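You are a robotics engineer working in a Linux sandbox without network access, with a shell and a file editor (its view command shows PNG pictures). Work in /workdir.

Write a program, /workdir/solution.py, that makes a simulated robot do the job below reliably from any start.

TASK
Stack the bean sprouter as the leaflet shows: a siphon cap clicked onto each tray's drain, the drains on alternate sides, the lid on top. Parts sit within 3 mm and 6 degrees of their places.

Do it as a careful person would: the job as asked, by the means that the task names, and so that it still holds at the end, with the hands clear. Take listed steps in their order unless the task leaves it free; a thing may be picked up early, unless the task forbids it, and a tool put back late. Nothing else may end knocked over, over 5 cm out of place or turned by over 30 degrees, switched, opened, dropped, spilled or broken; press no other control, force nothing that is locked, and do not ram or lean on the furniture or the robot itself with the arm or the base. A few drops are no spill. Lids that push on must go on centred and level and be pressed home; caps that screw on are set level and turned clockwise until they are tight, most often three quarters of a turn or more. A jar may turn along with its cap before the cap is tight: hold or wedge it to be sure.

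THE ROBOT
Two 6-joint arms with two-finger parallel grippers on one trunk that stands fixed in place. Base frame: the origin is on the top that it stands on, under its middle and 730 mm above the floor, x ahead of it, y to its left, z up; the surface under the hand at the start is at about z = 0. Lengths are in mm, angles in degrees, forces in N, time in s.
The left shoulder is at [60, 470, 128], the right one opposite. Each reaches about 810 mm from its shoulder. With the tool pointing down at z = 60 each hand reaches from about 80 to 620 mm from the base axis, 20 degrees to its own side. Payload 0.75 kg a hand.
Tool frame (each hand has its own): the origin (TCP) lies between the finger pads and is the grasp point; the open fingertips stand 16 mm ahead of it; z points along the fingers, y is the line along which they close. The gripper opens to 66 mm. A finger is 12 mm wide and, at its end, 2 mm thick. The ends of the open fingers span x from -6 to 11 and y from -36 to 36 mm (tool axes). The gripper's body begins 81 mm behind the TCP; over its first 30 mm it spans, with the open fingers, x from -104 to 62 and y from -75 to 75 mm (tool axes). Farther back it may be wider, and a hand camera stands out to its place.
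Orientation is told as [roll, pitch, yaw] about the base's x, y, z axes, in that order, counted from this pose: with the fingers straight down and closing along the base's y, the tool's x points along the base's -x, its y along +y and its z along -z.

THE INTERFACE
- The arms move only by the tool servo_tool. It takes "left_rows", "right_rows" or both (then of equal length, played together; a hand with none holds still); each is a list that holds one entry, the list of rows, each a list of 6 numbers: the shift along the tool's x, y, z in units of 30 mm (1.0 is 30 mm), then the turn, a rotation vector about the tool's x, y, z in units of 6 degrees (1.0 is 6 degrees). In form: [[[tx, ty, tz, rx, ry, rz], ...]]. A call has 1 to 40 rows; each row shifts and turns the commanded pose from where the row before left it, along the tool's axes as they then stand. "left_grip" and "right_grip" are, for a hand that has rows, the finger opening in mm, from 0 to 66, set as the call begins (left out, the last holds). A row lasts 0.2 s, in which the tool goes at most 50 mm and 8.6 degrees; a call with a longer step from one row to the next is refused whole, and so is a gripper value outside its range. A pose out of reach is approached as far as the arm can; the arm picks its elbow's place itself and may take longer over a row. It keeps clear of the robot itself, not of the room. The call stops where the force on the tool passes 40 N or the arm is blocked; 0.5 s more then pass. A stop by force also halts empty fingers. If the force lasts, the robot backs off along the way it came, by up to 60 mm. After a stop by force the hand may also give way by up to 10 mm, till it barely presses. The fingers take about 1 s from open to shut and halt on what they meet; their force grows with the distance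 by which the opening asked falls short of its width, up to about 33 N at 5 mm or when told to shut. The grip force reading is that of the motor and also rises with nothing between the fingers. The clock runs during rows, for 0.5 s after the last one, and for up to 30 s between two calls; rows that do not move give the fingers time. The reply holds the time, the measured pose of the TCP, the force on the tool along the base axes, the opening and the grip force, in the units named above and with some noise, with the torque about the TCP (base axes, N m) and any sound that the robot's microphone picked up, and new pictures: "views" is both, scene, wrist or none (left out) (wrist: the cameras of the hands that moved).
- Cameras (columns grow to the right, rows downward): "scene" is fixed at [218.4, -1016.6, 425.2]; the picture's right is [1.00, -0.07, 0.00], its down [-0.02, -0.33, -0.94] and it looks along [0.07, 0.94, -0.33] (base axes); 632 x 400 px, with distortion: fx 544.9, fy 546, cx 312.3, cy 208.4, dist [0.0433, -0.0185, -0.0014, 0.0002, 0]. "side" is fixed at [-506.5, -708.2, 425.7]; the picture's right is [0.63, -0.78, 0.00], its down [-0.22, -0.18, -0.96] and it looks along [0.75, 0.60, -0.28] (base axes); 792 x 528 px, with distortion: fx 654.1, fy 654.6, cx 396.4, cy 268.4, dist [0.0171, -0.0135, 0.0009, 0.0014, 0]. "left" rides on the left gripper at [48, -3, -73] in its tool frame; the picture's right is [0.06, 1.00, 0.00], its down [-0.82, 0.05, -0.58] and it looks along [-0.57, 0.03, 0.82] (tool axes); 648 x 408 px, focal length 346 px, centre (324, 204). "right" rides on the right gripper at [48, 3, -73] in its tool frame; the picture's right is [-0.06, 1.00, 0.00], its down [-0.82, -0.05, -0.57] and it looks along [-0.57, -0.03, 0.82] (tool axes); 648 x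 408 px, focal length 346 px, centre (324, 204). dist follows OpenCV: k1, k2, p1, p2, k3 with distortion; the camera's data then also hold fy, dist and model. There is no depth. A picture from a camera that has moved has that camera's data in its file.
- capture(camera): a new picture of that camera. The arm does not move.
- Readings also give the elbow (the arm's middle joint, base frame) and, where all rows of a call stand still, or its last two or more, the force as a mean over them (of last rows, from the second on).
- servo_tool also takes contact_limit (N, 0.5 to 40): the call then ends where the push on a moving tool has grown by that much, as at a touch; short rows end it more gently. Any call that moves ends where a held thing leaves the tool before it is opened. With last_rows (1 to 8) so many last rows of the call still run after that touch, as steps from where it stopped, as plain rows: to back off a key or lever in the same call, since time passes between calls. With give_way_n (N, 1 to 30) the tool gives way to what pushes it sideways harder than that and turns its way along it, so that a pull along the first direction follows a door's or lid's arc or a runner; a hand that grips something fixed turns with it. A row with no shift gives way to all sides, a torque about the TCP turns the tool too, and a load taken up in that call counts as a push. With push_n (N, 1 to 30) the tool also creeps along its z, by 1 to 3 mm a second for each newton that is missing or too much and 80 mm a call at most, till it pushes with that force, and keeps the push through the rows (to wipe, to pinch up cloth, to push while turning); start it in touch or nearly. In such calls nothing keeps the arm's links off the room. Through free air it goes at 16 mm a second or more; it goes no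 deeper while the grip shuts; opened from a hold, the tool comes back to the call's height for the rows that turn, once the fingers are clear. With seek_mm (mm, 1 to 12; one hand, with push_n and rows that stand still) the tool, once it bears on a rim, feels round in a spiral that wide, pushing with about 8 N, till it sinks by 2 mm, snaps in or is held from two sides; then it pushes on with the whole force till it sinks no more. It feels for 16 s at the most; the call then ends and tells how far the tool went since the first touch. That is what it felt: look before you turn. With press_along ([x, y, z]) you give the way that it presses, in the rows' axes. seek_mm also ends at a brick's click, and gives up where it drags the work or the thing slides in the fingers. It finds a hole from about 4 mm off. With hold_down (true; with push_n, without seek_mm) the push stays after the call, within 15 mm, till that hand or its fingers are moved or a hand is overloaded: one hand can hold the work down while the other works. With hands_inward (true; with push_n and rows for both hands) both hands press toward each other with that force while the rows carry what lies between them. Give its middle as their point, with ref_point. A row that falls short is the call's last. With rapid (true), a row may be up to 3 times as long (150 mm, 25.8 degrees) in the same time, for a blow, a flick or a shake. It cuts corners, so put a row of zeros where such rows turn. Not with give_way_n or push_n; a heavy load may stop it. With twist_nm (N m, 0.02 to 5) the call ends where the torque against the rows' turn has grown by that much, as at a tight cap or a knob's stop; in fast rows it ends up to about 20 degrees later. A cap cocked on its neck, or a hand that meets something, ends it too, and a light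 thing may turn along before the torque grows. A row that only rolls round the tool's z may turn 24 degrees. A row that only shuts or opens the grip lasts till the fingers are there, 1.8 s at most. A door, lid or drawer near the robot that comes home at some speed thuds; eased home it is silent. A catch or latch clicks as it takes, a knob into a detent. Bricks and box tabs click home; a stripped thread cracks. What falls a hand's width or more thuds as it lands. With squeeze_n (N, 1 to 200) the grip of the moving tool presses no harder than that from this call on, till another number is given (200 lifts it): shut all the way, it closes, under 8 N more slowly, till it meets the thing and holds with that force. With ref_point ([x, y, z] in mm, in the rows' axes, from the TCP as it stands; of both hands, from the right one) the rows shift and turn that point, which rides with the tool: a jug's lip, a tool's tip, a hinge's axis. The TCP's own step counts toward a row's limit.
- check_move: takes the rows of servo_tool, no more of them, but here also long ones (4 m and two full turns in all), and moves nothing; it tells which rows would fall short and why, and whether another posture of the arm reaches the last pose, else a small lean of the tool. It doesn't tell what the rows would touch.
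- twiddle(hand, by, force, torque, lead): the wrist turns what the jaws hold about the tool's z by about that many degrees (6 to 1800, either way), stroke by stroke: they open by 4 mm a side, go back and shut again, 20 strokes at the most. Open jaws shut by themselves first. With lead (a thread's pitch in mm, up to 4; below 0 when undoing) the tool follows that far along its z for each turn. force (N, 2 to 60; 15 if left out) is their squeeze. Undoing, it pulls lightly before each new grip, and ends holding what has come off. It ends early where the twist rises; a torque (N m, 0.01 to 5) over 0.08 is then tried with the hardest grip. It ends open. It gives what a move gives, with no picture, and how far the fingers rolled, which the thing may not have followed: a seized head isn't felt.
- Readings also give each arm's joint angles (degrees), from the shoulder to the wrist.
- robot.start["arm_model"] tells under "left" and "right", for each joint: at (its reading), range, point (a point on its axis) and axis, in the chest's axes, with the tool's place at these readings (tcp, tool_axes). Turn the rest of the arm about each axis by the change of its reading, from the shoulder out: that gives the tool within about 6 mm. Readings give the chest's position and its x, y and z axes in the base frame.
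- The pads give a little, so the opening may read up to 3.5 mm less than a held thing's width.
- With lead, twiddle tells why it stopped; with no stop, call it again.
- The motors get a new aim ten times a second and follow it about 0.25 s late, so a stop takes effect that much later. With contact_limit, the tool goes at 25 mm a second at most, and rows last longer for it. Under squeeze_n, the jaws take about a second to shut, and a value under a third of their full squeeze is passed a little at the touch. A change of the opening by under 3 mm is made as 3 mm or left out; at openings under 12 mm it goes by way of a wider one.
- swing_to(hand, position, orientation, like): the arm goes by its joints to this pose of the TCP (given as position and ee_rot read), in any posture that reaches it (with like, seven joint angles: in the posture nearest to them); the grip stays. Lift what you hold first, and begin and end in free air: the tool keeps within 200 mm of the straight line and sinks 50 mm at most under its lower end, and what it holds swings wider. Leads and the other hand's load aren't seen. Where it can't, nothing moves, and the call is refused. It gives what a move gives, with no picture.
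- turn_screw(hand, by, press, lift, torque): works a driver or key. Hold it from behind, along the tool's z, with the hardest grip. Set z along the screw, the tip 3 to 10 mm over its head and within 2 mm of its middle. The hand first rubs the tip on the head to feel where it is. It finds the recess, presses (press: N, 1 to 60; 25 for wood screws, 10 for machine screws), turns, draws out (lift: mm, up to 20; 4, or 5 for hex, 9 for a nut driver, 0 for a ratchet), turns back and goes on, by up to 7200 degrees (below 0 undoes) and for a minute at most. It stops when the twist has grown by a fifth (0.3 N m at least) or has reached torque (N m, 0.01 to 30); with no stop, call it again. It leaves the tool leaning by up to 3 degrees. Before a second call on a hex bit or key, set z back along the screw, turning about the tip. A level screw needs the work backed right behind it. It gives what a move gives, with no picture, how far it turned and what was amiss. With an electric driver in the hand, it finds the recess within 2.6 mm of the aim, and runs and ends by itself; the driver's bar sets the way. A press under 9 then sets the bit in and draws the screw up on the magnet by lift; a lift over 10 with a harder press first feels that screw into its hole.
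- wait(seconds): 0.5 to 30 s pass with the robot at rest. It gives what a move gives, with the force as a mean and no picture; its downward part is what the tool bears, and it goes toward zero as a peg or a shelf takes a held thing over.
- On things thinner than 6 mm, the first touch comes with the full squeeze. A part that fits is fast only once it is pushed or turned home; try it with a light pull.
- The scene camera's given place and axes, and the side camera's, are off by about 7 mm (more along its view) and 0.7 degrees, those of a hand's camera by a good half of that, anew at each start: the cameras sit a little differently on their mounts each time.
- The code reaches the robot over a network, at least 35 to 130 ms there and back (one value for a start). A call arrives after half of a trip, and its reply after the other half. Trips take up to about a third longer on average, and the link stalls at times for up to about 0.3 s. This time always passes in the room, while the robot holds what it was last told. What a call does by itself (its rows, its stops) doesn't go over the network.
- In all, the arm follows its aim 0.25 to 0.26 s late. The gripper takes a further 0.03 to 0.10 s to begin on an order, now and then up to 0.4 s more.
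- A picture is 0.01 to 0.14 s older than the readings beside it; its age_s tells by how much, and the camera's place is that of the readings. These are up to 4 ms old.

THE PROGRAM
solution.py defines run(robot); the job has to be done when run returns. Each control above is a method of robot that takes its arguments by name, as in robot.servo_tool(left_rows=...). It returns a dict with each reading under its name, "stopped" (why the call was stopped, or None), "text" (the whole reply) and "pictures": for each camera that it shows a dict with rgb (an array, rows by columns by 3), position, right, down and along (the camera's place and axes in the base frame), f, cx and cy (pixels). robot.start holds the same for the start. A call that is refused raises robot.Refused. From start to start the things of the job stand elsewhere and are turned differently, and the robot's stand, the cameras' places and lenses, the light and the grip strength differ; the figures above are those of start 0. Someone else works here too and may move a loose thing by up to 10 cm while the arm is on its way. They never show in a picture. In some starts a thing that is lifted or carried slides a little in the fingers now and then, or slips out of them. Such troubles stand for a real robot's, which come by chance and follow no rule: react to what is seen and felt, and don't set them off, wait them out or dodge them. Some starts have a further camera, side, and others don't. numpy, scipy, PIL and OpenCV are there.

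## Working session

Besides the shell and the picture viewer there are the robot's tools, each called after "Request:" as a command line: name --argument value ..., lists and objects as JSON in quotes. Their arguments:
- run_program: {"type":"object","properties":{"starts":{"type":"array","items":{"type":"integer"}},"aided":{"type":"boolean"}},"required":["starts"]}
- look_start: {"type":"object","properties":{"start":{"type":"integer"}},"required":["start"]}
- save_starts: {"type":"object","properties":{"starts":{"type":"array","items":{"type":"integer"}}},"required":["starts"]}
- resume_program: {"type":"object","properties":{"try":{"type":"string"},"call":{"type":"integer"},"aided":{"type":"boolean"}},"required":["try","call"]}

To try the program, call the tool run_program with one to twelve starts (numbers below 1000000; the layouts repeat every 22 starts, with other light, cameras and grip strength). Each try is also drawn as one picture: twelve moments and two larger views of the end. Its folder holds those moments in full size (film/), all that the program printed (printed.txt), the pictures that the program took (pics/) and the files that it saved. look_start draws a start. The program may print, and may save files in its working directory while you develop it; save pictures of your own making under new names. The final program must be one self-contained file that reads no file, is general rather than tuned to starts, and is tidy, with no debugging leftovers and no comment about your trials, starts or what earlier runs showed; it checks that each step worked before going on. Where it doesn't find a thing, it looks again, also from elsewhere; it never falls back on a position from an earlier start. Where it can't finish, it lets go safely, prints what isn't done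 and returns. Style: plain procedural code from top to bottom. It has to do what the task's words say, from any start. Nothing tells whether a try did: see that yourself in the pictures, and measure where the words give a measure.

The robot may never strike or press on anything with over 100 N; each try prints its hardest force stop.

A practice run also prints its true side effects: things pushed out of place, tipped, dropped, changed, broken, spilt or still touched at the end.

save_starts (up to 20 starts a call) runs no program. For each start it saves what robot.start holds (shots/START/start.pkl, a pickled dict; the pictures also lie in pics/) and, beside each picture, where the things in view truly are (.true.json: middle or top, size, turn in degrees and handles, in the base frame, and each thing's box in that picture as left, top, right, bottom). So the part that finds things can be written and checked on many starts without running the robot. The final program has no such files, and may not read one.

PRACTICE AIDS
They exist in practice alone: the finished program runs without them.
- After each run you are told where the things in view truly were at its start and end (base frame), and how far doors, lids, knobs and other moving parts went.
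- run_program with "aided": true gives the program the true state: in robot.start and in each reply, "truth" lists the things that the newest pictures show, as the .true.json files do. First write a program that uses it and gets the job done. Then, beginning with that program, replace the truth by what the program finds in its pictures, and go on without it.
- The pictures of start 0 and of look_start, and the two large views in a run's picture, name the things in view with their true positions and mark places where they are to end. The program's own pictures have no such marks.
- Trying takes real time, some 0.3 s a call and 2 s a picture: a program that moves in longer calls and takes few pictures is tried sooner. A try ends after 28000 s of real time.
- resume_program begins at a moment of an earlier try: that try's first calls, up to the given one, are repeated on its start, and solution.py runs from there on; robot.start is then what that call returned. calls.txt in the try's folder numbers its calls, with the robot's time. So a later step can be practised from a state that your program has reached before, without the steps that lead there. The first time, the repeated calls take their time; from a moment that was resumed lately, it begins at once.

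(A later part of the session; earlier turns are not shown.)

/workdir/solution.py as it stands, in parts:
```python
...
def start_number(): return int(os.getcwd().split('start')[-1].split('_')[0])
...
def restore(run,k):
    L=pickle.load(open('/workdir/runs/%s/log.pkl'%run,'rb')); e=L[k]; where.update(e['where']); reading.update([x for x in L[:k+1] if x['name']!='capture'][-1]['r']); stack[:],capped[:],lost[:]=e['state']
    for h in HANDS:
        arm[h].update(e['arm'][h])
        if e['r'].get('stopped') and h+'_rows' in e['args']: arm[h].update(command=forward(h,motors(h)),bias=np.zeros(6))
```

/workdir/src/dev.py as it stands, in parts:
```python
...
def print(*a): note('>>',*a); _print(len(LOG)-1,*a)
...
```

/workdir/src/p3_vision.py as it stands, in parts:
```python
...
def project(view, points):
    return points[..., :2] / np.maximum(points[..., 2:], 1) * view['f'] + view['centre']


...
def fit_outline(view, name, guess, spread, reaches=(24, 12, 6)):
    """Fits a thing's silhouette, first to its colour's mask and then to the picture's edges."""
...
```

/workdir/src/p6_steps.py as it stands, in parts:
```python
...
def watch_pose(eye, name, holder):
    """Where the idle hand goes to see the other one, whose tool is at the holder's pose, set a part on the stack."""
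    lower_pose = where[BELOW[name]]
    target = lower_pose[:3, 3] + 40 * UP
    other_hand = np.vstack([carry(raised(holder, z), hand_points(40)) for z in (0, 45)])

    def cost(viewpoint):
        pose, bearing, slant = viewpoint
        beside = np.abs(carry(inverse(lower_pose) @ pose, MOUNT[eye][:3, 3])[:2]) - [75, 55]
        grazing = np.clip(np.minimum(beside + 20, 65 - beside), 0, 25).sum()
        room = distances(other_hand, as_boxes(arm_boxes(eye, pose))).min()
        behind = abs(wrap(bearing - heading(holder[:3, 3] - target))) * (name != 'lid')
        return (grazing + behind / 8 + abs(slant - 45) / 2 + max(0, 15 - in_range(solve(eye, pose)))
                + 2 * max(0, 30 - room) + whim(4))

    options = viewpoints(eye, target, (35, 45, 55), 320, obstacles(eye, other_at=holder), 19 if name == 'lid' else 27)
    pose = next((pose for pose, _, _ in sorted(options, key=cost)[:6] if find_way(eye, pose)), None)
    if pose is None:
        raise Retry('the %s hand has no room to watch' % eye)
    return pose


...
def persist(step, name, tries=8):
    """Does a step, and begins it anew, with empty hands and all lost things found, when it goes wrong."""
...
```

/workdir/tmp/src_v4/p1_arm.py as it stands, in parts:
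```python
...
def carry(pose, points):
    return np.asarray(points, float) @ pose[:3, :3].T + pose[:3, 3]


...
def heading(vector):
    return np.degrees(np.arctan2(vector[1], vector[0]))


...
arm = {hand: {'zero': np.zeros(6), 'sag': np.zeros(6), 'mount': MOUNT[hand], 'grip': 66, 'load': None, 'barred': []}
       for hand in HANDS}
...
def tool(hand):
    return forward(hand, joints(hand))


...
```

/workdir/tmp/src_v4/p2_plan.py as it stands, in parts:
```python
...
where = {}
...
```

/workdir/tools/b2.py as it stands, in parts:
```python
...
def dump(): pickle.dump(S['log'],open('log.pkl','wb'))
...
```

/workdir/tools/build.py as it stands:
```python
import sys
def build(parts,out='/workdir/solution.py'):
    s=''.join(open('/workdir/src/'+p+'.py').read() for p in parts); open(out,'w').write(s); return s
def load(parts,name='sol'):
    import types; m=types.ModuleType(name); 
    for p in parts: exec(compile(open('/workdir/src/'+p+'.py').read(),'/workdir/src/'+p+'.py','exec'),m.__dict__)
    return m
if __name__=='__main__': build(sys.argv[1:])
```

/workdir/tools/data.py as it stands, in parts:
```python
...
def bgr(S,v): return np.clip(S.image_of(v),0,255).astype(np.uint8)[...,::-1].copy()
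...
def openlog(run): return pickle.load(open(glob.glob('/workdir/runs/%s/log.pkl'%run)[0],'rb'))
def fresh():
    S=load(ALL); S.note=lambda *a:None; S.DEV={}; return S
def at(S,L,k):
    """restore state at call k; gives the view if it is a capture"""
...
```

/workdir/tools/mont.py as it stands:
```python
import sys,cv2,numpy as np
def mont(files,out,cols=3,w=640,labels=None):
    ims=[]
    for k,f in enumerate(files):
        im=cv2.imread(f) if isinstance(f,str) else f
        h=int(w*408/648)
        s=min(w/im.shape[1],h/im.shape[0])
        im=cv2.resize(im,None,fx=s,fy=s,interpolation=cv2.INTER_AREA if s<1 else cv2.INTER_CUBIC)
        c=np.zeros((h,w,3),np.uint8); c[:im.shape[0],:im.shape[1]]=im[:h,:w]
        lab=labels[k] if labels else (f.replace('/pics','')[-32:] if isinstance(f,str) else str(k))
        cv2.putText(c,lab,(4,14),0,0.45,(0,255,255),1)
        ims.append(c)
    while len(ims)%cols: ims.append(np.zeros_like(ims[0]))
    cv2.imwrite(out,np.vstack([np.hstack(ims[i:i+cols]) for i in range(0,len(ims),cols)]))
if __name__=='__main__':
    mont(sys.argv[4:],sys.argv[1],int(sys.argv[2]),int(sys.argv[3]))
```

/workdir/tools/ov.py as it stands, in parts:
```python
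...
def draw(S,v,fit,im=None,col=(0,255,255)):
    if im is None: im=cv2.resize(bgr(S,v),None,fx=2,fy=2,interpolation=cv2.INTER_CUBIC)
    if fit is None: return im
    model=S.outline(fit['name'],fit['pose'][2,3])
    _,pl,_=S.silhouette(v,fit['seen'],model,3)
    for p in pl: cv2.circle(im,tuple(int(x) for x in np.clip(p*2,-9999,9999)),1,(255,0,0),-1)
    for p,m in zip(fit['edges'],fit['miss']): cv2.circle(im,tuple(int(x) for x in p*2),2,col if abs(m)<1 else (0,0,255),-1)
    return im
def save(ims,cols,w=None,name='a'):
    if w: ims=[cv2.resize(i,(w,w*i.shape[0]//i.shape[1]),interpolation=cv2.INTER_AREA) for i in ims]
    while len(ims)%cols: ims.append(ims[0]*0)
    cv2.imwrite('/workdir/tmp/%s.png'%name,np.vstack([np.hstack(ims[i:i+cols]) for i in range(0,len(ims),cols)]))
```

```bash
cd /workdir && cat tools/show.py tools/data.py tools/ov.py; for s in 0 1 6 11 14 15; do grep -n "base" runs/027_start$s/notes.txt | head -3; done; python3 tools/show.py 3 640 027_start0:480 027_start1:434 027_start6:432 027_start11:441 027_start14:380 027_start15:549
```

```text
import sys,glob,pickle; sys.path.insert(0,'/workdir/tools')
from data import *
# show.py cols width run:k run:k ...
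out=[]; cols,w=int(sys.argv[1]),int(sys.argv[2]); C={}
for a in sys.argv[3:]:
    run,ks=a.split(':')
    if run not in C: C[run]=pickle.load(open(glob.glob('/workdir/runs/%s/log.pkl'%run)[0],'rb'))
    for k in ks.split(','):
        im=list(C[run][int(k)]['r']['pictures'].values())[0]['rgb'][...,::-1].copy(); im=cv2.resize(im,(w,w*408//648),interpolation=cv2.INTER_AREA if w<648 else cv2.INTER_CUBIC); cv2.putText(im,run+':'+k,(5,16),0,.5,(255,255,255),2); cv2.putText(im,run+':'+k,(5,16),0,.5,(0,0,0),1); out.append(im)
while len(out)%cols: out.append(out[0]*0)
cv2.imwrite('/workdir/tmp/a.png',np.vstack([np.hstack(out[i:i+cols]) for i in range(0,len(out),cols)]))
import sys,glob,pickle,time; sys.path.insert(0,'/workdir/tools')
import numpy as np, cv2
from build import load
from mont import mont
np.set_printoptions(suppress=True,precision=2,linewidth=170)
cv2.setNumThreads(1)
def logs(st): return pickle.load(open(sorted(glob.glob(f'/workdir/runs/009_start{st}/log.pkl')+glob.glob(f'/workdir/runs/01[01]_start{st}/log.pkl'))[0],'rb'))
def views_of(S,L,tag):
    V=[]
    for e in L:
        if e['tag']!=tag: continue
        S.reading.update(e['r'])
        for h in e['r']['pictures']:
            if len(e['args'][h+'_rows'][0])==40 and np.abs(e['args'][h+'_rows'][0][-1]).max()>1e-6: continue
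            V.append(S.view_of(h,e['r']))
    return V
def true_poses(S,L):
    out={}; k=0; T=[]
    for e in L:
        for t in e['r'].get('truth',[]):
            if not any(u['name']==t['name'] and np.allclose(u['centre'],t['centre'],atol=3) for u in T): T.append(t)
    for t in T:
        for n in ('dish','green','yellow','orange','lid','rack','leaflet'):
            if n in t['name']: out[n]=S.shift(*t['centre'][:2],0)@S.turn(2,t['yaw']+(90 if n=='rack' else 0))
        if 'siphon' in t['name']: out['cap%d'%k]=t; k+=1
    return out
def bgr(S,v): return np.clip(S.image_of(v),0,255).astype(np.uint8)[...,::-1].copy()
ALL=['p1_arm','p2_plan','p3_vision','p4_survey','p4b_caps','p5_move','p6_steps']
def openlog(run): return pickle.load(open(glob.glob('/workdir/runs/%s/log.pkl'%run)[0],'rb'))
def fresh():
    S=load(ALL); S.note=lambda *a:None; S.DEV={}; return S
def at(S,L,k):
    """restore state at call k; gives the view if it is a capture"""
    e=L[k]; S.where.clear(); S.where.update(e['where']); S.stack[:],S.capped[:],S.lost[:]=e['state']
    for h in S.HANDS: S.arm[h].update(e['arm'][h])
    j=k
    while L[j]['name']=='capture': j-=1
    S.reading.update(L[j]['r'])
    if e['name']=='capture': return S.view_of(e['args']['camera'],e['r'])
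import sys; sys.path.insert(0,'/workdir/tools')
from data import *
def draw(S,v,fit,im=None,col=(0,255,255)):
    if im is None: im=cv2.resize(bgr(S,v),None,fx=2,fy=2,interpolation=cv2.INTER_CUBIC)
    if fit is None: return im
    model=S.outline(fit['name'],fit['pose'][2,3])
    _,pl,_=S.silhouette(v,fit['seen'],model,3)
    for p in pl: cv2.circle(im,tuple(int(x) for x in np.clip(p*2,-9999,9999)),1,(255,0,0),-1)
    for p,m in zip(fit['edges'],fit['miss']): cv2.circle(im,tuple(int(x) for x in p*2),2,col if abs(m)<1 else (0,0,255),-1)
    return im
def save(ims,cols,w=None,name='a'):
    if w: ims=[cv2.resize(i,(w,w*i.shape[0]//i.shape[1]),interpolation=cv2.INTER_AREA) for i in ims]
    while len(ims)%cols: ims.append(ims[0]*0)
    cv2.imwrite('/workdir/tmp/%s.png'%name,np.vstack([np.hstack(ims[i:i+cols]) for i in range(0,len(ims),cols)]))
133:480 base [None None] T[234. 12.] -1:-1 -2:-1 -2:-2 -1:-2 z174
135:502 base [None None] T[234. 12.] -1:1 -1:1 -2:0 -3:0 z174
117:434 base [None None] T[221. 3.] -1:0 0:-1 0:-1 -1:0 z174
119:456 base [None None] T[221. 3.] 0:0 1:0 2:0 1:1 z174
117:432 base [None None] T[199. -7.] 1:-1 2:-2 2:-3 2:-4 z174
119:454 base [None None] T[199. -7.] 1:-1 1:-2 1:-2 0:-3 z174
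113:441 base [None None] T[195. 37.] -1:1 -1:2 -1:2 -2:1 z174
115:461 base [None None] T[195. 37.] -1:1 -2:2 -3:2 -2:3 z174
113:380 base [None None] T[136. 14.] 0:-1 0:-2 0:-3 1:-3 z174
115:401 base [None None] T[136. 14.] 0:-1 1:-2 1:-4 1:-3 z174
140:549 base [None None] T[258. 10.] 1:-1 2:-1 3:-1 3:-1 z175
142:571 base [None None] T[258. 10.] 1:-1 2:-1 2:-2 2:-1 z174
```

View /workdir/tmp/a.png

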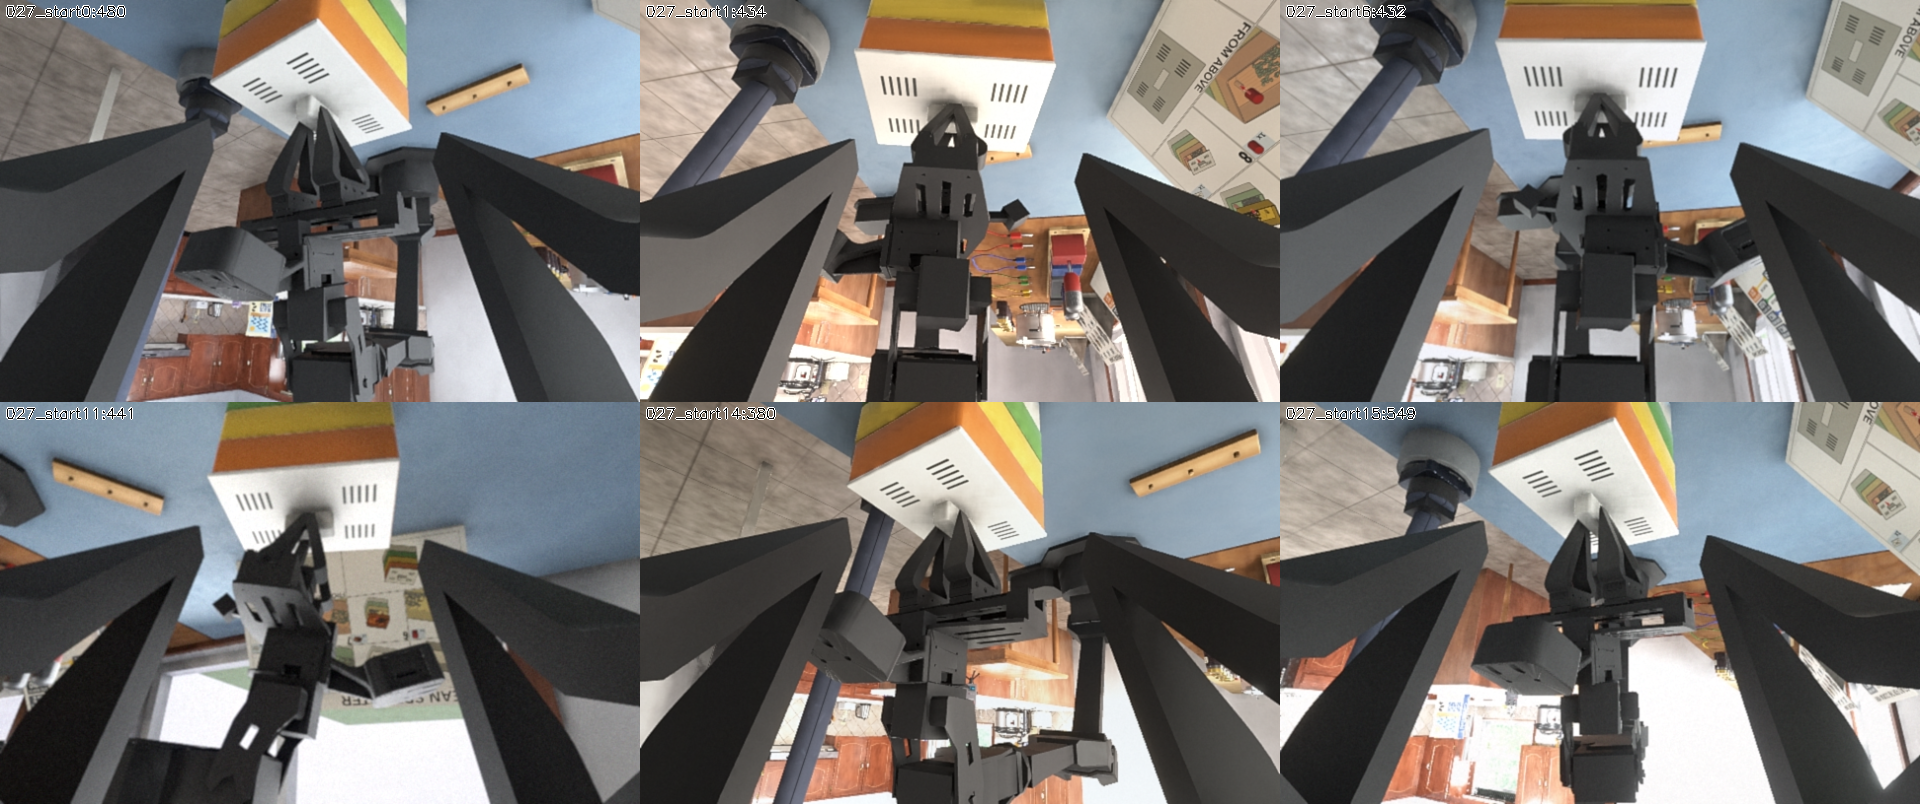

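```bash
cd /workdir && grep -n "== put the lid" runs/027_start*/notes.txt; cat tools/mk.sh; cat > src/x_lid.py <<'EOF'
def run(r):
    global robot
    st=start_number(); src=open('/workdir/tmp/resume.txt').read().split()[0]+'_start%d'%st
    k=[int(l.split()[0]) for l in open('/workdir/runs/%s/notes.txt'%src) if '== put the lid' in l][0]
    robot=r; restore(src,k)
    persist(stack_up,'lid'); persist(lambda _:None,None)
EOF
echo 027 > tmp/resume.txt
sed -i "s/19 if name == 'lid' else 27/33 if name == 'lid' else 27/" src/p6_steps.py; sh tools/mk.sh x_lid; tail -50 solution.py | head -20
```

```text
runs/027_start0/notes.txt:122:450 == put the lid on
runs/027_start1/notes.txt:106:402 == put the lid on
runs/027_start11/notes.txt:102:410 == put the lid on
runs/027_start12/notes.txt:121:421 == put the lid on
runs/027_start14/notes.txt:102:352 == put the lid on
runs/027_start15/notes.txt:130:520 == put the lid on
runs/027_start6/notes.txt:106:402 == put the lid on
cd /workdir; python3 tools/build.py p1_arm p2_plan p3_vision p4_survey p4b_caps p5_move p6_steps "$@" dev; python3 -c "import solution"
python3 tools/lint.py
def run(r):
    global robot
    st=start_number(); src=open('/workdir/tmp/resume.txt').read().split()[0]+'_start%d'%st
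    k=[int(l.split()[0]) for l in open('/workdir/runs/%s/notes.txt'%src) if '== put the lid' in l][0]
    robot=r; restore(src,k)
    persist(stack_up,'lid'); persist(lambda _:None,None)


# ---- development wrapper
import pickle, time, os, sys, traceback
LOG=[]; DEV={'tag':''}
np.set_printoptions(suppress=True,precision=1,linewidth=170,legacy='1.25')
class Logged:
    def __init__(s,r): s.r=r; s.start=r.start; s.Refused=r.Refused; LOG.append(dict(name='start',args={},r=r.start,tag=''))
    def __getattr__(s,name):
        def call(**a):
            r=getattr(s.r,name)(**a)
            LOG.append(dict(name=name,args=a,r=r,tag=DEV['tag'],cmd={h:arm[h].get('command') for h in HANDS},where=dict(where),arm={h:dict(arm[h]) for h in HANDS},state=(list(stack),list(capped),list(lost))))
            if r.get('truth'): DEV['truth']=r['truth']
            if r.get('stopped') or r.get('heard'): note('!!',(r.get('stopped') or '')[:90],r.get('heard',''))
```

Request:
resume_program --try "027_start6" --call 402 --aided true

```text
start 6: the program ran to its end; ended at 975 s after 58 calls; force stops 0; side effects: none; picture: runs/028_start6/film.png
truly, at the start (base frame, mm): sprouter drip dish middle [200.0, -8.0, 23.0], turned -12.0 degrees; green sprouting tray middle [288.0, 158.0, 23.0], turned 170.0 degrees; yellow sprouting tray middle [236.0, 321.0, 23.0], turned 4.0 degrees; orange sprouting tray middle [224.0, -182.0, 23.0], turned 0.0 degrees; vented sprouter lid middle [277.0, -458.0, 15.0], turned -32.0 degrees; siphon cap middle [331.0, -43.0, 9.0], turned -82.0 degrees; siphon cap middle [137.0, -306.0, 9.0], turned -30.0 degrees; siphon cap middle [382.0, -243.0, 9.0], turned 15.0 degrees; leaflet middle [536.0, -6.0, 133.0], turned -84.0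 degrees; peg rack middle [278.0, -278.0, 9.0], turned -90.0 degrees
truly, at the end (base frame, mm): sprouter drip dish middle [200.0, -6.0, 23.0], turned -12.0 degrees; green sprouting tray middle [199.0, -6.0, 62.0], turned -12.0 degrees; yellow sprouting tray middle [200.0, -6.0, 102.0], turned 168.0 degrees; orange sprouting tray middle [200.0, -5.0, 142.0], turned -12.0 degrees; vented sprouter lid middle [199.0, -6.0, 174.0], turned -12.0 degrees; siphon cap middle [156.0, 3.0, 100.0], turned 101.0 degrees; siphon cap middle [244.0, -14.0, 140.0], turned 154.0 degrees; siphon cap middle [243.0, -15.0, 60.0], turned -89.0 degrees; peg rack middle [278.0, -278.0, 9.0], turned -90.0 degrees; red plug middle [245.0, -670.0, 8.0], turned -90.0 degrees; red plug middle [245.0, -750.0, 8.0], turned -90.0 degrees; red lead middle [124.0, -710.0, 3.0]
```

Request:
resume_program --try "027_start14" --call 352 --aided true

```text
start 14: the program ran to its end; ended at 851 s after 59 calls; force stops 0; side effects: none; picture: runs/029_start14/film.png
truly, at the start (base frame, mm): sprouter drip dish middle [135.0, 14.0, 23.0], turned -99.0 degrees; green sprouting tray middle [275.0, 195.0, 23.0], turned 13.0 degrees; yellow sprouting tray middle [327.0, 379.0, 23.0], turned -161.0 degrees; orange sprouting tray middle [302.0, -149.0, 23.0], turned -5.0 degrees; vented sprouter lid middle [390.0, -444.0, 15.0], turned -115.0 degrees; siphon cap middle [387.0, -317.0, 9.0], turned 146.0 degrees; siphon cap middle [137.0, -264.0, 9.0], turned -5.0 degrees; siphon cap middle [416.0, -264.0, 9.0], turned -49.0 degrees; leaflet middle [500.0, -20.0, 133.0], turned -90.0 degrees; peg rack middle [278.0, -278.0, 9.0], turned -90.0 degrees; red plug middle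 [245.0, -670.0, 8.0], turned -90.0 degrees
truly, at the end (base frame, mm): sprouter drip dish middle [136.0, 14.0, 23.0], turned -99.0 degrees; green sprouting tray middle [136.0, 13.0, 62.0], turned -99.0 degrees; yellow sprouting tray middle [136.0, 13.0, 102.0], turned 81.0 degrees; orange sprouting tray middle [137.0, 13.0, 142.0], turned -99.0 degrees; vented sprouter lid middle [137.0, 14.0, 174.0], turned -99.0 degrees; siphon cap middle [143.0, 57.0, 100.0], turned -116.0 degrees; siphon cap middle [129.0, -31.0, 60.0], turned -98.0 degrees; siphon cap middle [130.0, -32.0, 140.0], turned 114.0 degrees; red plug middle [245.0, -670.0, 8.0], turned -90.0 degrees; peg rack middle [278.0, -278.0, 9.0], turned -90.0 degrees; red plug middle [245.0, -750.0, 8.0], turned -90.0 degrees; red lead middle [124.0, -710.0, 3.0]
```

Request:
resume_program --try "027_start11" --call 410 --aided true

```text
start 11: the program ran to its end; ended at 1016 s after 61 calls; force stops 0; side effects: none; picture: runs/030_start11/film.png
truly, at the start (base frame, mm): sprouter drip dish middle [194.0, 38.0, 23.0], turned 70.0 degrees; green sprouting tray middle [280.0, 318.0, 23.0], turned -108.0 degrees; yellow sprouting tray middle [464.0, 321.0, 23.0], turned 115.0 degrees; orange sprouting tray middle [314.0, -144.0, 23.0], turned 1.0 degrees; vented sprouter lid middle [362.0, -424.0, 15.0], turned -61.0 degrees; siphon cap middle [162.0, -163.0, 9.0], turned -114.0 degrees; siphon cap middle [334.0, -44.0, 9.0], turned -72.0 degrees; siphon cap middle [275.0, -269.0, 9.0], turned 37.0 degrees; peg rack middle [177.0, -288.0, 9.0], turned -56.0 degrees; leaflet middle [541.0, -55.0, 133.0], turned -100.0 degrees
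truly, at the end (base frame, mm): sprouter drip dish middle [195.0, 37.0, 23.0], turned 70.0 degrees; green sprouting tray middle [195.0, 38.0, 62.0], turned -110.0 degrees; yellow sprouting tray middle [196.0, 38.0, 102.0], turned 70.0 degrees; orange sprouting tray middle [194.0, 38.0, 142.0], turned -110.0 degrees; vented sprouter lid middle [194.0, 37.0, 174.0], turned 70.0 degrees; siphon cap middle [179.0, -5.0, 140.0], turned 57.0 degrees; siphon cap middle [211.0, 81.0, 100.0], turned -114.0 degrees; siphon cap middle [180.0, -4.0, 60.0], turned 106.0 degrees; red plug middle [245.0, -670.0, 8.0], turned -90.0 degrees; peg rack middle [177.0, -288.0, 9.0], turned -56.0 degrees; red plug middle [245.0, -750.0, 8.0], turned -90.0 degrees; red lead middle [124.0, -710.0, 3.0]
```

```bash
cd /workdir; ls -d runs/02[89]* runs/03*; cat runs/028*/notes.txt runs/029*/notes.txt runs/030*/notes.txt
```

```text
runs/028_start6
runs/029_start14
runs/030_start11
4 look lid [-1.2 -0.3 0.3 -0.2 0.5 0.1] 1.0 0.91 0.0
4 plan right 24 [ 0. 0. 20.] 0
7 above [-1.1 -0.6 0.4 0.3 -0.3 -0.1] 1.0 0.38
13 grip lid 15.2 [ 0.1 -0.5 1. ]
15 ref [ 0.2 4.2 -0.5 -0.1 -0.1 0.5] 0.68 0.61
17 part [-5.6 -1.2 31.3 0.4 0.9 -0.8] 0.75 'gap 32.9'
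21 part [ 0.4 2.1 14.6 -0.5 0.2 0.1] 0.75 'gap 15.4'
24 part [-0.6 0.2 13.3 -0.8 -0.2 0.2] 0.75 'gap 14.3'
26 part [-0.8 -0.1 1.7 0.5 -0.1 0.2] 0.75 'gap 2.3'
29 part [ 0.9 -0.1 -1. -0.4 -0.1 -0.2] 0.75 'gap -0.1'
30 base [[200.2 -4.4] 0.45 [201.2 -3.2] 0.51] T[200. -6.] -1:-1 -2:-2 -3:-2 -2:-2 z174
32 part [ 0.9 -0.3 -0.9 -0.3 -0.2 -0.2] 0.75 'gap -0.0'
52 base [[200.1 -3.2] 0.47 [201.2 -3. ] 0.52] T[200. -6.] -1:0 0:0 0:1 -1:0 z174
52 part [ 0.6 -3.1 -1. -0.5 -0.1 -0. ] 0.75 'gap 2.2'
52 off [-0.4 -0.2 -1.5]
55 part [ 0.6 -3.1 -1.2 -0.5 -0.2 -0.2] 0.9 'gap 2.2'
4 look lid [ 0.1 0.9 0.1 0.2 -0.4 0.1] 1.0 0.97 -0.4
4 plan right 24 [ 0. 0. 20.] 0
7 above [ 0. 0.8 0.6 -0.6 0.3 -0.2] 1.0 0.34
15 grip lid 15.1 [1.3 0.6 0.6]
17 ref [-1. -1. -0.3 0.1 -0.1 0.5] 0.55 0.52
19 part [-0.5 -4.5 37. -3. -0.3 -1. ] 0.75 'gap 40.2'
23 part [-2.8 -1.1 11.5 -0.2 -0.1 -0.2] 0.75 'gap 11.8'
28 part [-1. -0.4 11.9 0.1 -0.7 0.1] 0.75 'gap 12.9'
30 part [-0.1 0.3 6.6 0.3 -0.1 0.2] 0.75 'gap 7.1'
33 part [ 1.8 0. 2.3 -0.2 -0.4 0.1] 0.75 'gap 3.0'
34 base [[138.7 15.9] 0.5 [138.6 16.3] 0.41] T[136. 14.] 0:-1 1:-2 2:-2 1:-1 z177
36 part [ 2.2 -0. 2.4 -0.2 -0.5 0.1] 0.75 'gap 3.3'
53 base [[138.8 16. ] 0.52 [138.8 16.4] 0.43] T[136. 14.] 0:-1 0:-1 1:-1 1:0 z174
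53 part [ 2.3 -0.2 -0.2 -0.6 -0.2 -0.2] 0.75 'gap 1.3'
53 off [ 1. 0.3 -0.5]
56 part [ 2.1 -0.1 -0.3 -0.5 -0.1 -0.2] 0.85 'gap 1.1'
4 look lid [ 0.6 0.1 -0. 0.2 0.3 0.1] 1.0 0.97 0.0
4 plan right 22 [ 0. 0. 20.] 10
7 above [ 0.6 0.2 0.6 -0. -0.1 -0.1] 1.0 0.36
13 grip lid 15.1 [ 0.1 -0.1 0.1]
15 ref [ 1. 0.3 3.1 0.1 -0. 0.5] 0.91 0.91
17 part [ 7.2 0.8 39.8 0.5 -0.1 -0.6] 0.9 'gap 40.4'
21 part [ 2.4 0.7 9.2 -0.3 0. -0.1] 0.85 'gap 9.5'
27 part [ 1. 0. 13.5 -0. 0.7 -0.1] 0.85 'gap 14.4'
29 part [-1. -0.5 3.4 0.3 -0.1 -0. ] 0.8 'gap 3.8'
32 part [-0.2 -0.1 -0.2 -0.4 -0. -0.4] 0.78 'gap 0.2'
33 base [[191.8 38.4] 0.36 [190.9 37.9] 0.36] T[195. 37.] 0:1 0:2 0:3 -1:2 z174
35 part [ 0. -0.1 -0.1 -0.3 -0.1 -0.4] 0.78 'gap 0.3'
55 base [[192.2 38.4] 0.35 [190.7 37.5] 0.38] T[195. 37.] 0:1 1:1 0:0 0:0 z174
55 part [ 1.9 1.6 -0.4 -0.4 0.2 0.2] 0.75 'gap 1.5'
55 off [-1.4 -0.3 2.6]
58 part [ 2.1 -0.2 -0.7 -0.3 0.1 -0.1] 1.0 'gap 1.1'
```

```bash
cd /workdir && cp -r src tmp/src_v5 && sed -n 30,75p runs/027_start0/notes.txt; echo ------; sed -n 92,130p runs/027_start15/notes.txt
```

```text
141 edge 1.4
141 tray [ 2.4 -0.3 0.4 -0. 0.1 0.3] 0.85 0.17
146 aim [0.4 1. 6.5] T[0.9 2.8 6.5] t1
149 low [ 0.6 1. -5.3] T[ 0.9 1.8 -4.5] t9
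153 tray [ 0. 0. 0.3 0. 0.2 -0. ] 0.96 0.18
153 on drain right 1.0 T[ -0.1 -0.2 -14.5] t0
160 !! snap
160 pressed 3 [-1.2 -0.6 -4.3] {'' 'snap'} [-2.9 -7.6 14.5] None T[ -0.1 0.8 -15.5] t2
161 == stack the yellow tray
165 look yellow [-1.2 0.3 0.1 0. 0.4 -0. ] 1.0 0.9 2.6
165 plan left 24 [ 0. -53.5 35. ] 0
168 above [-2.3 -6.1 0.5 0. -0.2 0.4] 0.64 0.21
174 grip yellow 2.3 [0.5 0.1 0.7]
176 ref [-0.6 0.1 -0.8 0.1 -0.1 -0.1] 0.91 0.83
178 part [-4.1 -3. 34.8 -1.3 -0.5 1.3] 0.34 'gap 36.6'
182 part [-0.3 -0.7 10. -0.7 -0. 0.2] 0.39 'gap 10.8'
186 part [ 1.5 -1.2 12.3 -1. 1.1 -0. ] 0.38 'gap 14.7'
188 part [ 0.9 -1.1 4.9 -0.2 1.1 -0.2] 0.36 'gap 6.5'
191 part [-1.6 -0.1 3.1 -1.6 1. 1.4] 0.39 'gap 5.9'
195 part [-0.5 -0.2 3.5 0.4 2.6 0.2] 0.37 'gap 7.2'
200 part [-2.9 -1.8 2.3 -0.4 3. 0.1] 0.37 'gap 6.5'
200 >> Trying again: the yellow does not go into its seat.
212 >> Trying again: yellow is not where it was.
222 found yellow [314.8 403.2 0.1] 145.8397148768826 0.44242042348223154 1.575309458396775
224 look yellow [-1.7 0.3 0. 0. 0.1 0. ] 0.8 0.78 2.4
224 plan left 26 [ 0. 53.5 35. ] 0
227 above [ 1.4 -0.6 1. -0.3 -0.1 0.1] 0.99 0.29
233 grip yellow 2.3 [0.5 0.2 0.1]
235 ref [-2.2 -0.4 0.2 0.1 0.1 0. ] 0.96 0.87
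236 !! stopped in row 9 left hand: the held thing left the tool; the commanded pose is now the
236 >> Trying again: the left arm was stopped: stopped in row 9 left hand: the held thing left the tool; the commanded pose is now the measured one.
248 found yellow [297.3 319.3 0.2] 135.25289108645111 0.3137624884997239 1.5149868078857616
251 look yellow [-1.5 0.2 0.2 -0.3 -0.1 -0. ] 1.0 0.87 2.5
251 plan left 27 [ 0. -53.5 35. ] 0
255 above [ 0.4 -0.4 0.7 0.2 0. 0.1] 1.0 0.32
261 grip yellow 2.3 [-0.7 0.3 0.9]
263 ref [ 2.1 0.8 -1.3 0.2 -0.2 -0. ] 0.96 0.92
265 part [ 1.8 -1.1 30.2 -0.5 0.1 0.6] 0.94 'gap 30.8'
269 part [ 1.3 0.6 8.7 -0.4 0.1 0.2] 0.91 'gap 9.2'
275 part [-0.4 -0.5 12.1 -0.5 0.6 -0.1] 0.91 'gap 13.3'
277 part [-1. 1.1 3.6 -0.1 -0.2 -0.1] 0.92 'gap 4.0'
280 part [-0.3 -0.4 0.5 -0.2 0.2 -0.1] 0.91 'gap 1.0'
283 part [ 0.4 0.2 0.1 -0.7 0.4 -0.3] 0.94 'gap 1.3'
283 == click a cap into the yellow tray
289 inspect cap1 [ 150.9 -290.5 10.4] [ 1.5 -0.9 -0.6 0.3 -1.1 -0. ] vote 0.75 1.0
293 above cap [-2.3 -3.1 -0.6] axis 3 'vote -0.00' 0.92
------
362 above cap [ 0.5 -2. 2.2] axis 1 'vote 0.01' 0.84
370 grip cap2 17.1 [ 0.2 -0.3 0.1]
374 in hand 0 [-0.4 0.4 1.7 0.7 -2.5 0.1] 0.84 0.38
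382 above cap [-1.5 0.7 -0.5] axis 4 'vote 2.46' 0.82
389 grip cap2 16.4 [0.6 0.1 1. ]
393 in hand 0 [ 0.1 -0.2 -2.2 0.5 -2.5 -0. ] 0.69 0.32
401 above cap [-0.4 -0.1 0.5] axis 0 'vote 1.33' 0.92
407 grip cap2 17.1 [ 1.3 -0.3 0.8]
409 in hand 0 [-0.4 -0.4 -0.7 -0.5 1.4 0. ] 1.0 0.48
409 spin 11 1
412 edge 0.0
412 tray [-7. -1.2 1. 0. -0. 0. ] 0.71 0.12
420 aim [ 0.5 -0.2 5.6] T[ 0.8 10. 6.5] t1
423 low [ 2.7 1. -11.2] T[ 3.8 13. -10.5] t3
427 tray [10.7 -0.4 1. 0.1 0.1 -0.1] 0.99 0.2
427 on drain right 0.057291668 T[ 3.8 12. -15.5] t0
427 >> Trying again: cap0 is not where it was.
438 inspect cap0 [265.8 -15. 135.1] [ 1.7 4.2 -1.6 17.7 -3.5 -28.9] vote 1.87 0.72
441 above cap [0. 0. 0.] axis 0 []
441 >> Trying again: cap0 is not where it was.
452 >> Trying again: cap0 is not where it was.
462 >> Trying again: cap0 is not where it was.
472 >> Trying again: cap0 is not where it was.
482 inspect cap0 [263.3 -18.4 136.2] [ -0.8 0. 0.1 0.2 1.2 -14.3] vote 0.89 0.56
486 above cap [-0.9 -1.6 2.2] axis 0 'vote 1.28' 0.58
492 grip cap0 17.1 [-0.2 0.7 -0.9]
494 in hand 0 [ 1.7 0.6 0.5 -0.3 -0.4 0. ] 0.44 0.21
494 in hand 25 [ 0.9 0.5 0.4 -0.2 17. 0.1] 0.37 0.19
494 in hand -25 [ 2.9 0.6 2.7 -0.3 -21.3 -0.1] 0.49 0.25
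494 spin 12 0
497 edge 0.0
497 tray [-0.3 0.6 1.2 0.1 0.1 -0.1] 0.94 0.38
505 aim [-0.5 -0.9 5.7] T[-0.2 1. 8.5] t0
509 low [ 1.1 -0.7 -16.3] T[ 0.8 -0. -14.5] t5
513 tray [-2.2 -0.1 0.3 0.3 0.2 0.4] 0.59 0.3
513 on drain right 1.0 T[ -0.2 -0. -14.5] t0
519 !! snap
519 pressed 2 [-0.1 1.1 -4.4] {'' 'snap'} [-0.5 0.8 18.9] None T[ -0.2 -0. -15.5] t1
520 == put the lid on
```

```bash
cd /workdir && export OMP_NUM_THREADS=1 && cat > tmp/t3.py <<'EOF'
import sys; sys.path.insert(0,'/workdir/tools')
from ov import *
S=fresh(); ims=[]
L=openlog('027_start0')
for k in (168,178,188,200):
    v=at(S,L,k)
    if k==168: fit=S.fit_outline(v,'yellow',S.where['yellow'],(8,8,2,1,1,4),(20,10,6))
    else:
        fit=S.fit_outline(v,'yellow',S.tool('left')@S.arm['left']['held'],(6,6,6,3,3,3),(40,24,12,6))
    print(k,[ (t['centre'],t['yaw'],t['tilt']) for t in L[k]['r']['truth'] if 'yellow' in t['name'] or 'green' in t['name']], fit['pose'][:3,3], S.heading(fit['pose'][:3,0]))
    ims.append(draw(S,v,fit))
L=openlog('027_start15')
for k in (412,427):
    v=at(S,L,k); fit=S.fit_outline(v,'orange',S.where['orange'],(8, 8, 2, .5, .5, 3), (40, 20, 10, 6)); ims.append(draw(S,v,fit))
save(ims,2,960)
EOF
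python3 tmp/t3.py
```

```text
168 [([234.0, 11.0, 62.0], -95.0, 0), ([324.0, 402.0, 23.0], 146.0, 0)] [282.73 434.77   0.66] 146.55992781062272
178 [([234.0, 11.0, 62.0], -95.0, 0), ([234.0, -40.0, 135.0], 86.0, 1)] [242.56  11.23 112.93] 86.38136632344677
188 [([234.0, 11.0, 62.0], -95.0, 0), ([230.0, -36.0, 108.0], 85.0, 1)] [241.18  16.28  83.1 ] 84.84361368907794
200 [([234.0, 12.0, 62.0], -95.0, 0), ([231.0, -36.0, 108.0], 84.0, 4)] [241.5   12.46  80.46] 85.11828127026958
```

View /workdir/tmp/a.png

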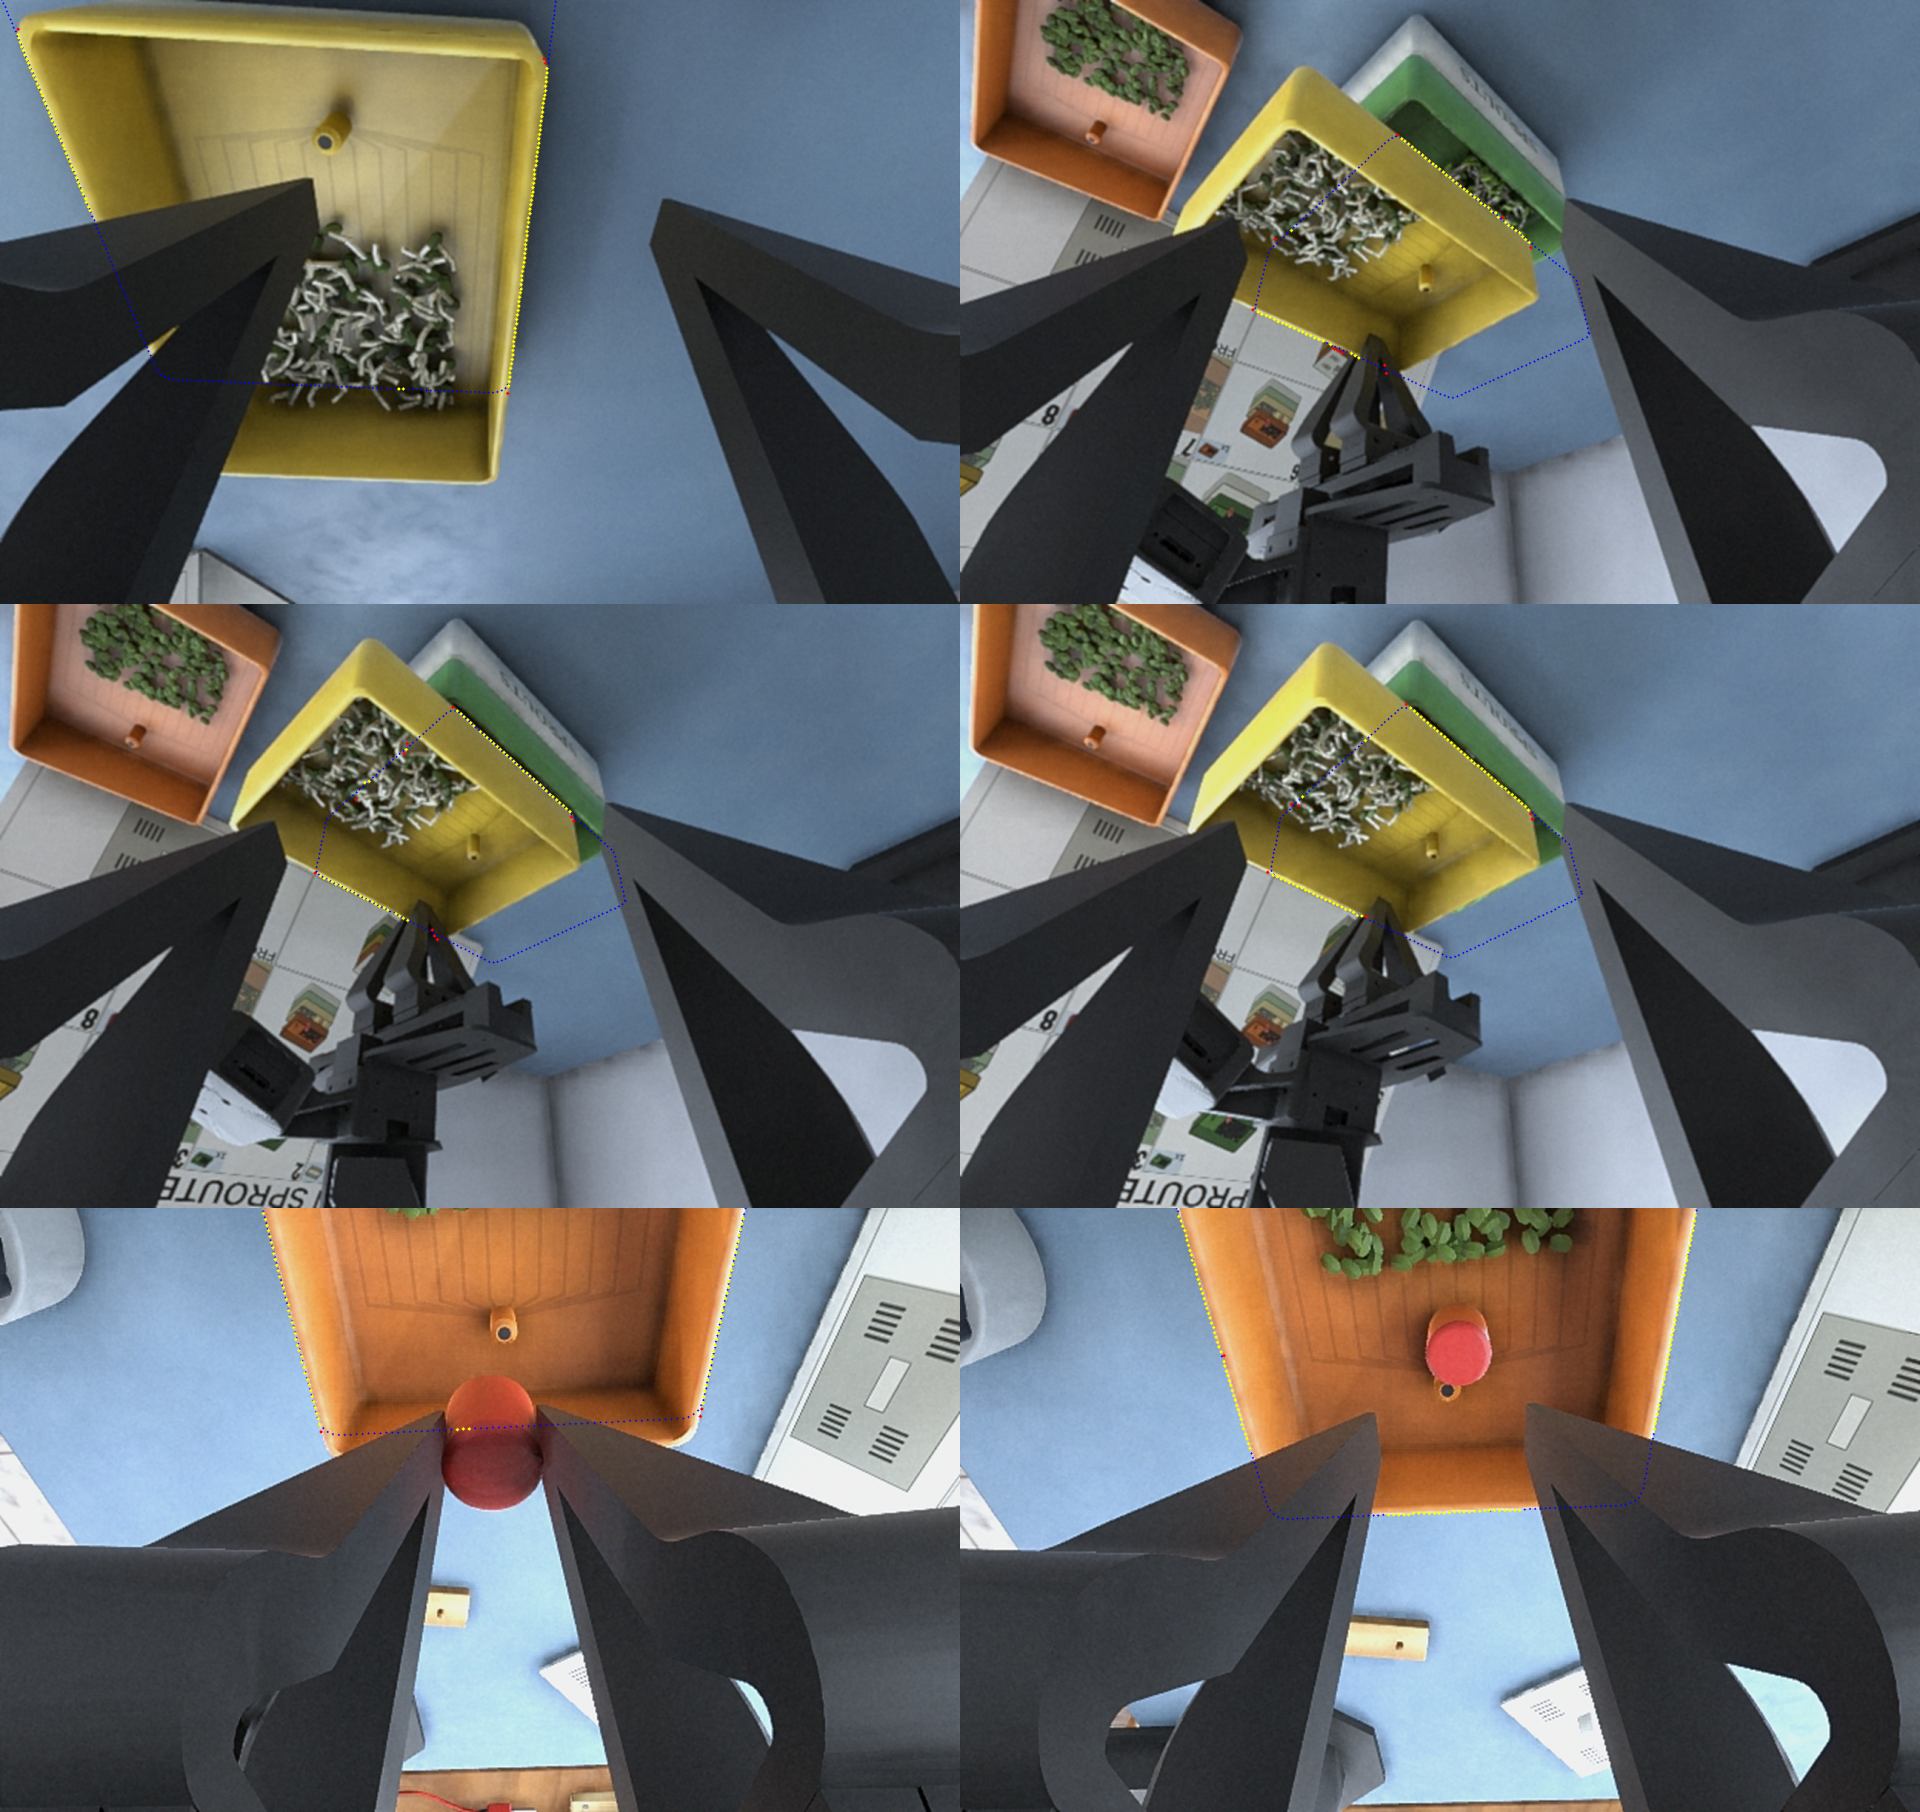

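```bash
cd /workdir && export OMP_NUM_THREADS=1 && cat > tools/ev_hover.py <<'EOF'
import sys; sys.path.insert(0,'/workdir/tools')
from ov import *
import os
# cache hover / above / set pictures of runs
if __name__=='__main__':
    out=[]
    for pat in sys.argv[1:]:
        for d in sorted(glob.glob('/workdir/runs/'+pat)):
            run=os.path.basename(d); L=openlog(run)
            for k,e in enumerate(L):
                if e['name']=='capture' and (e['tag'].split()[:1] in (['hover'],['press'])):
                    j=k
                    while L[j]['name']=='capture': j-=1
                    r={a:b for a,b in L[j]['r'].items() if a not in('pictures',)}
                    out.append((run,k,[dict(name='x',r=r),e]))
    pickle.dump(out,open('/workdir/tmp/hover.pkl','wb')); print(len(out))
EOF
python3 tools/ev_hover.py '023_*' '027_*' && cat > tmp/t4.py <<'EOF'
import sys; sys.path.insert(0,'/workdir/tools')
from ov import *
S=fresh(); ims=[]
for run,k,L in pickle.load(open('/workdir/tmp/hover.pkl','rb')):
    kind,tray=L[1]['tag'].split()
    if kind!='hover': continue
    v=at(S,L,1); fit=S.fit_outline(v,tray,S.where[tray],(8, 8, 2, .5, .5, 3), (40, 20, 10, 6))
    p=S.project(v,S.carry(fit['seen'],S.DRAIN)); im=bgr(S,v)
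    c=cv2.getRectSubPix(im,(70,70),tuple(float(x) for x in p-.5)); c=cv2.resize(c,None,fx=3,fy=3,interpolation=cv2.INTER_CUBIC); cv2.circle(c,(105,105),1,(255,255,0),-1)
    cv2.putText(c,'%s:%d'%(run[1:3]+run[9:],k),(2,12),0,.45,(255,255,255),1); ims.append(c)
save(ims,9)
EOF
python3 tmp/t4.py
```

```text
141
```

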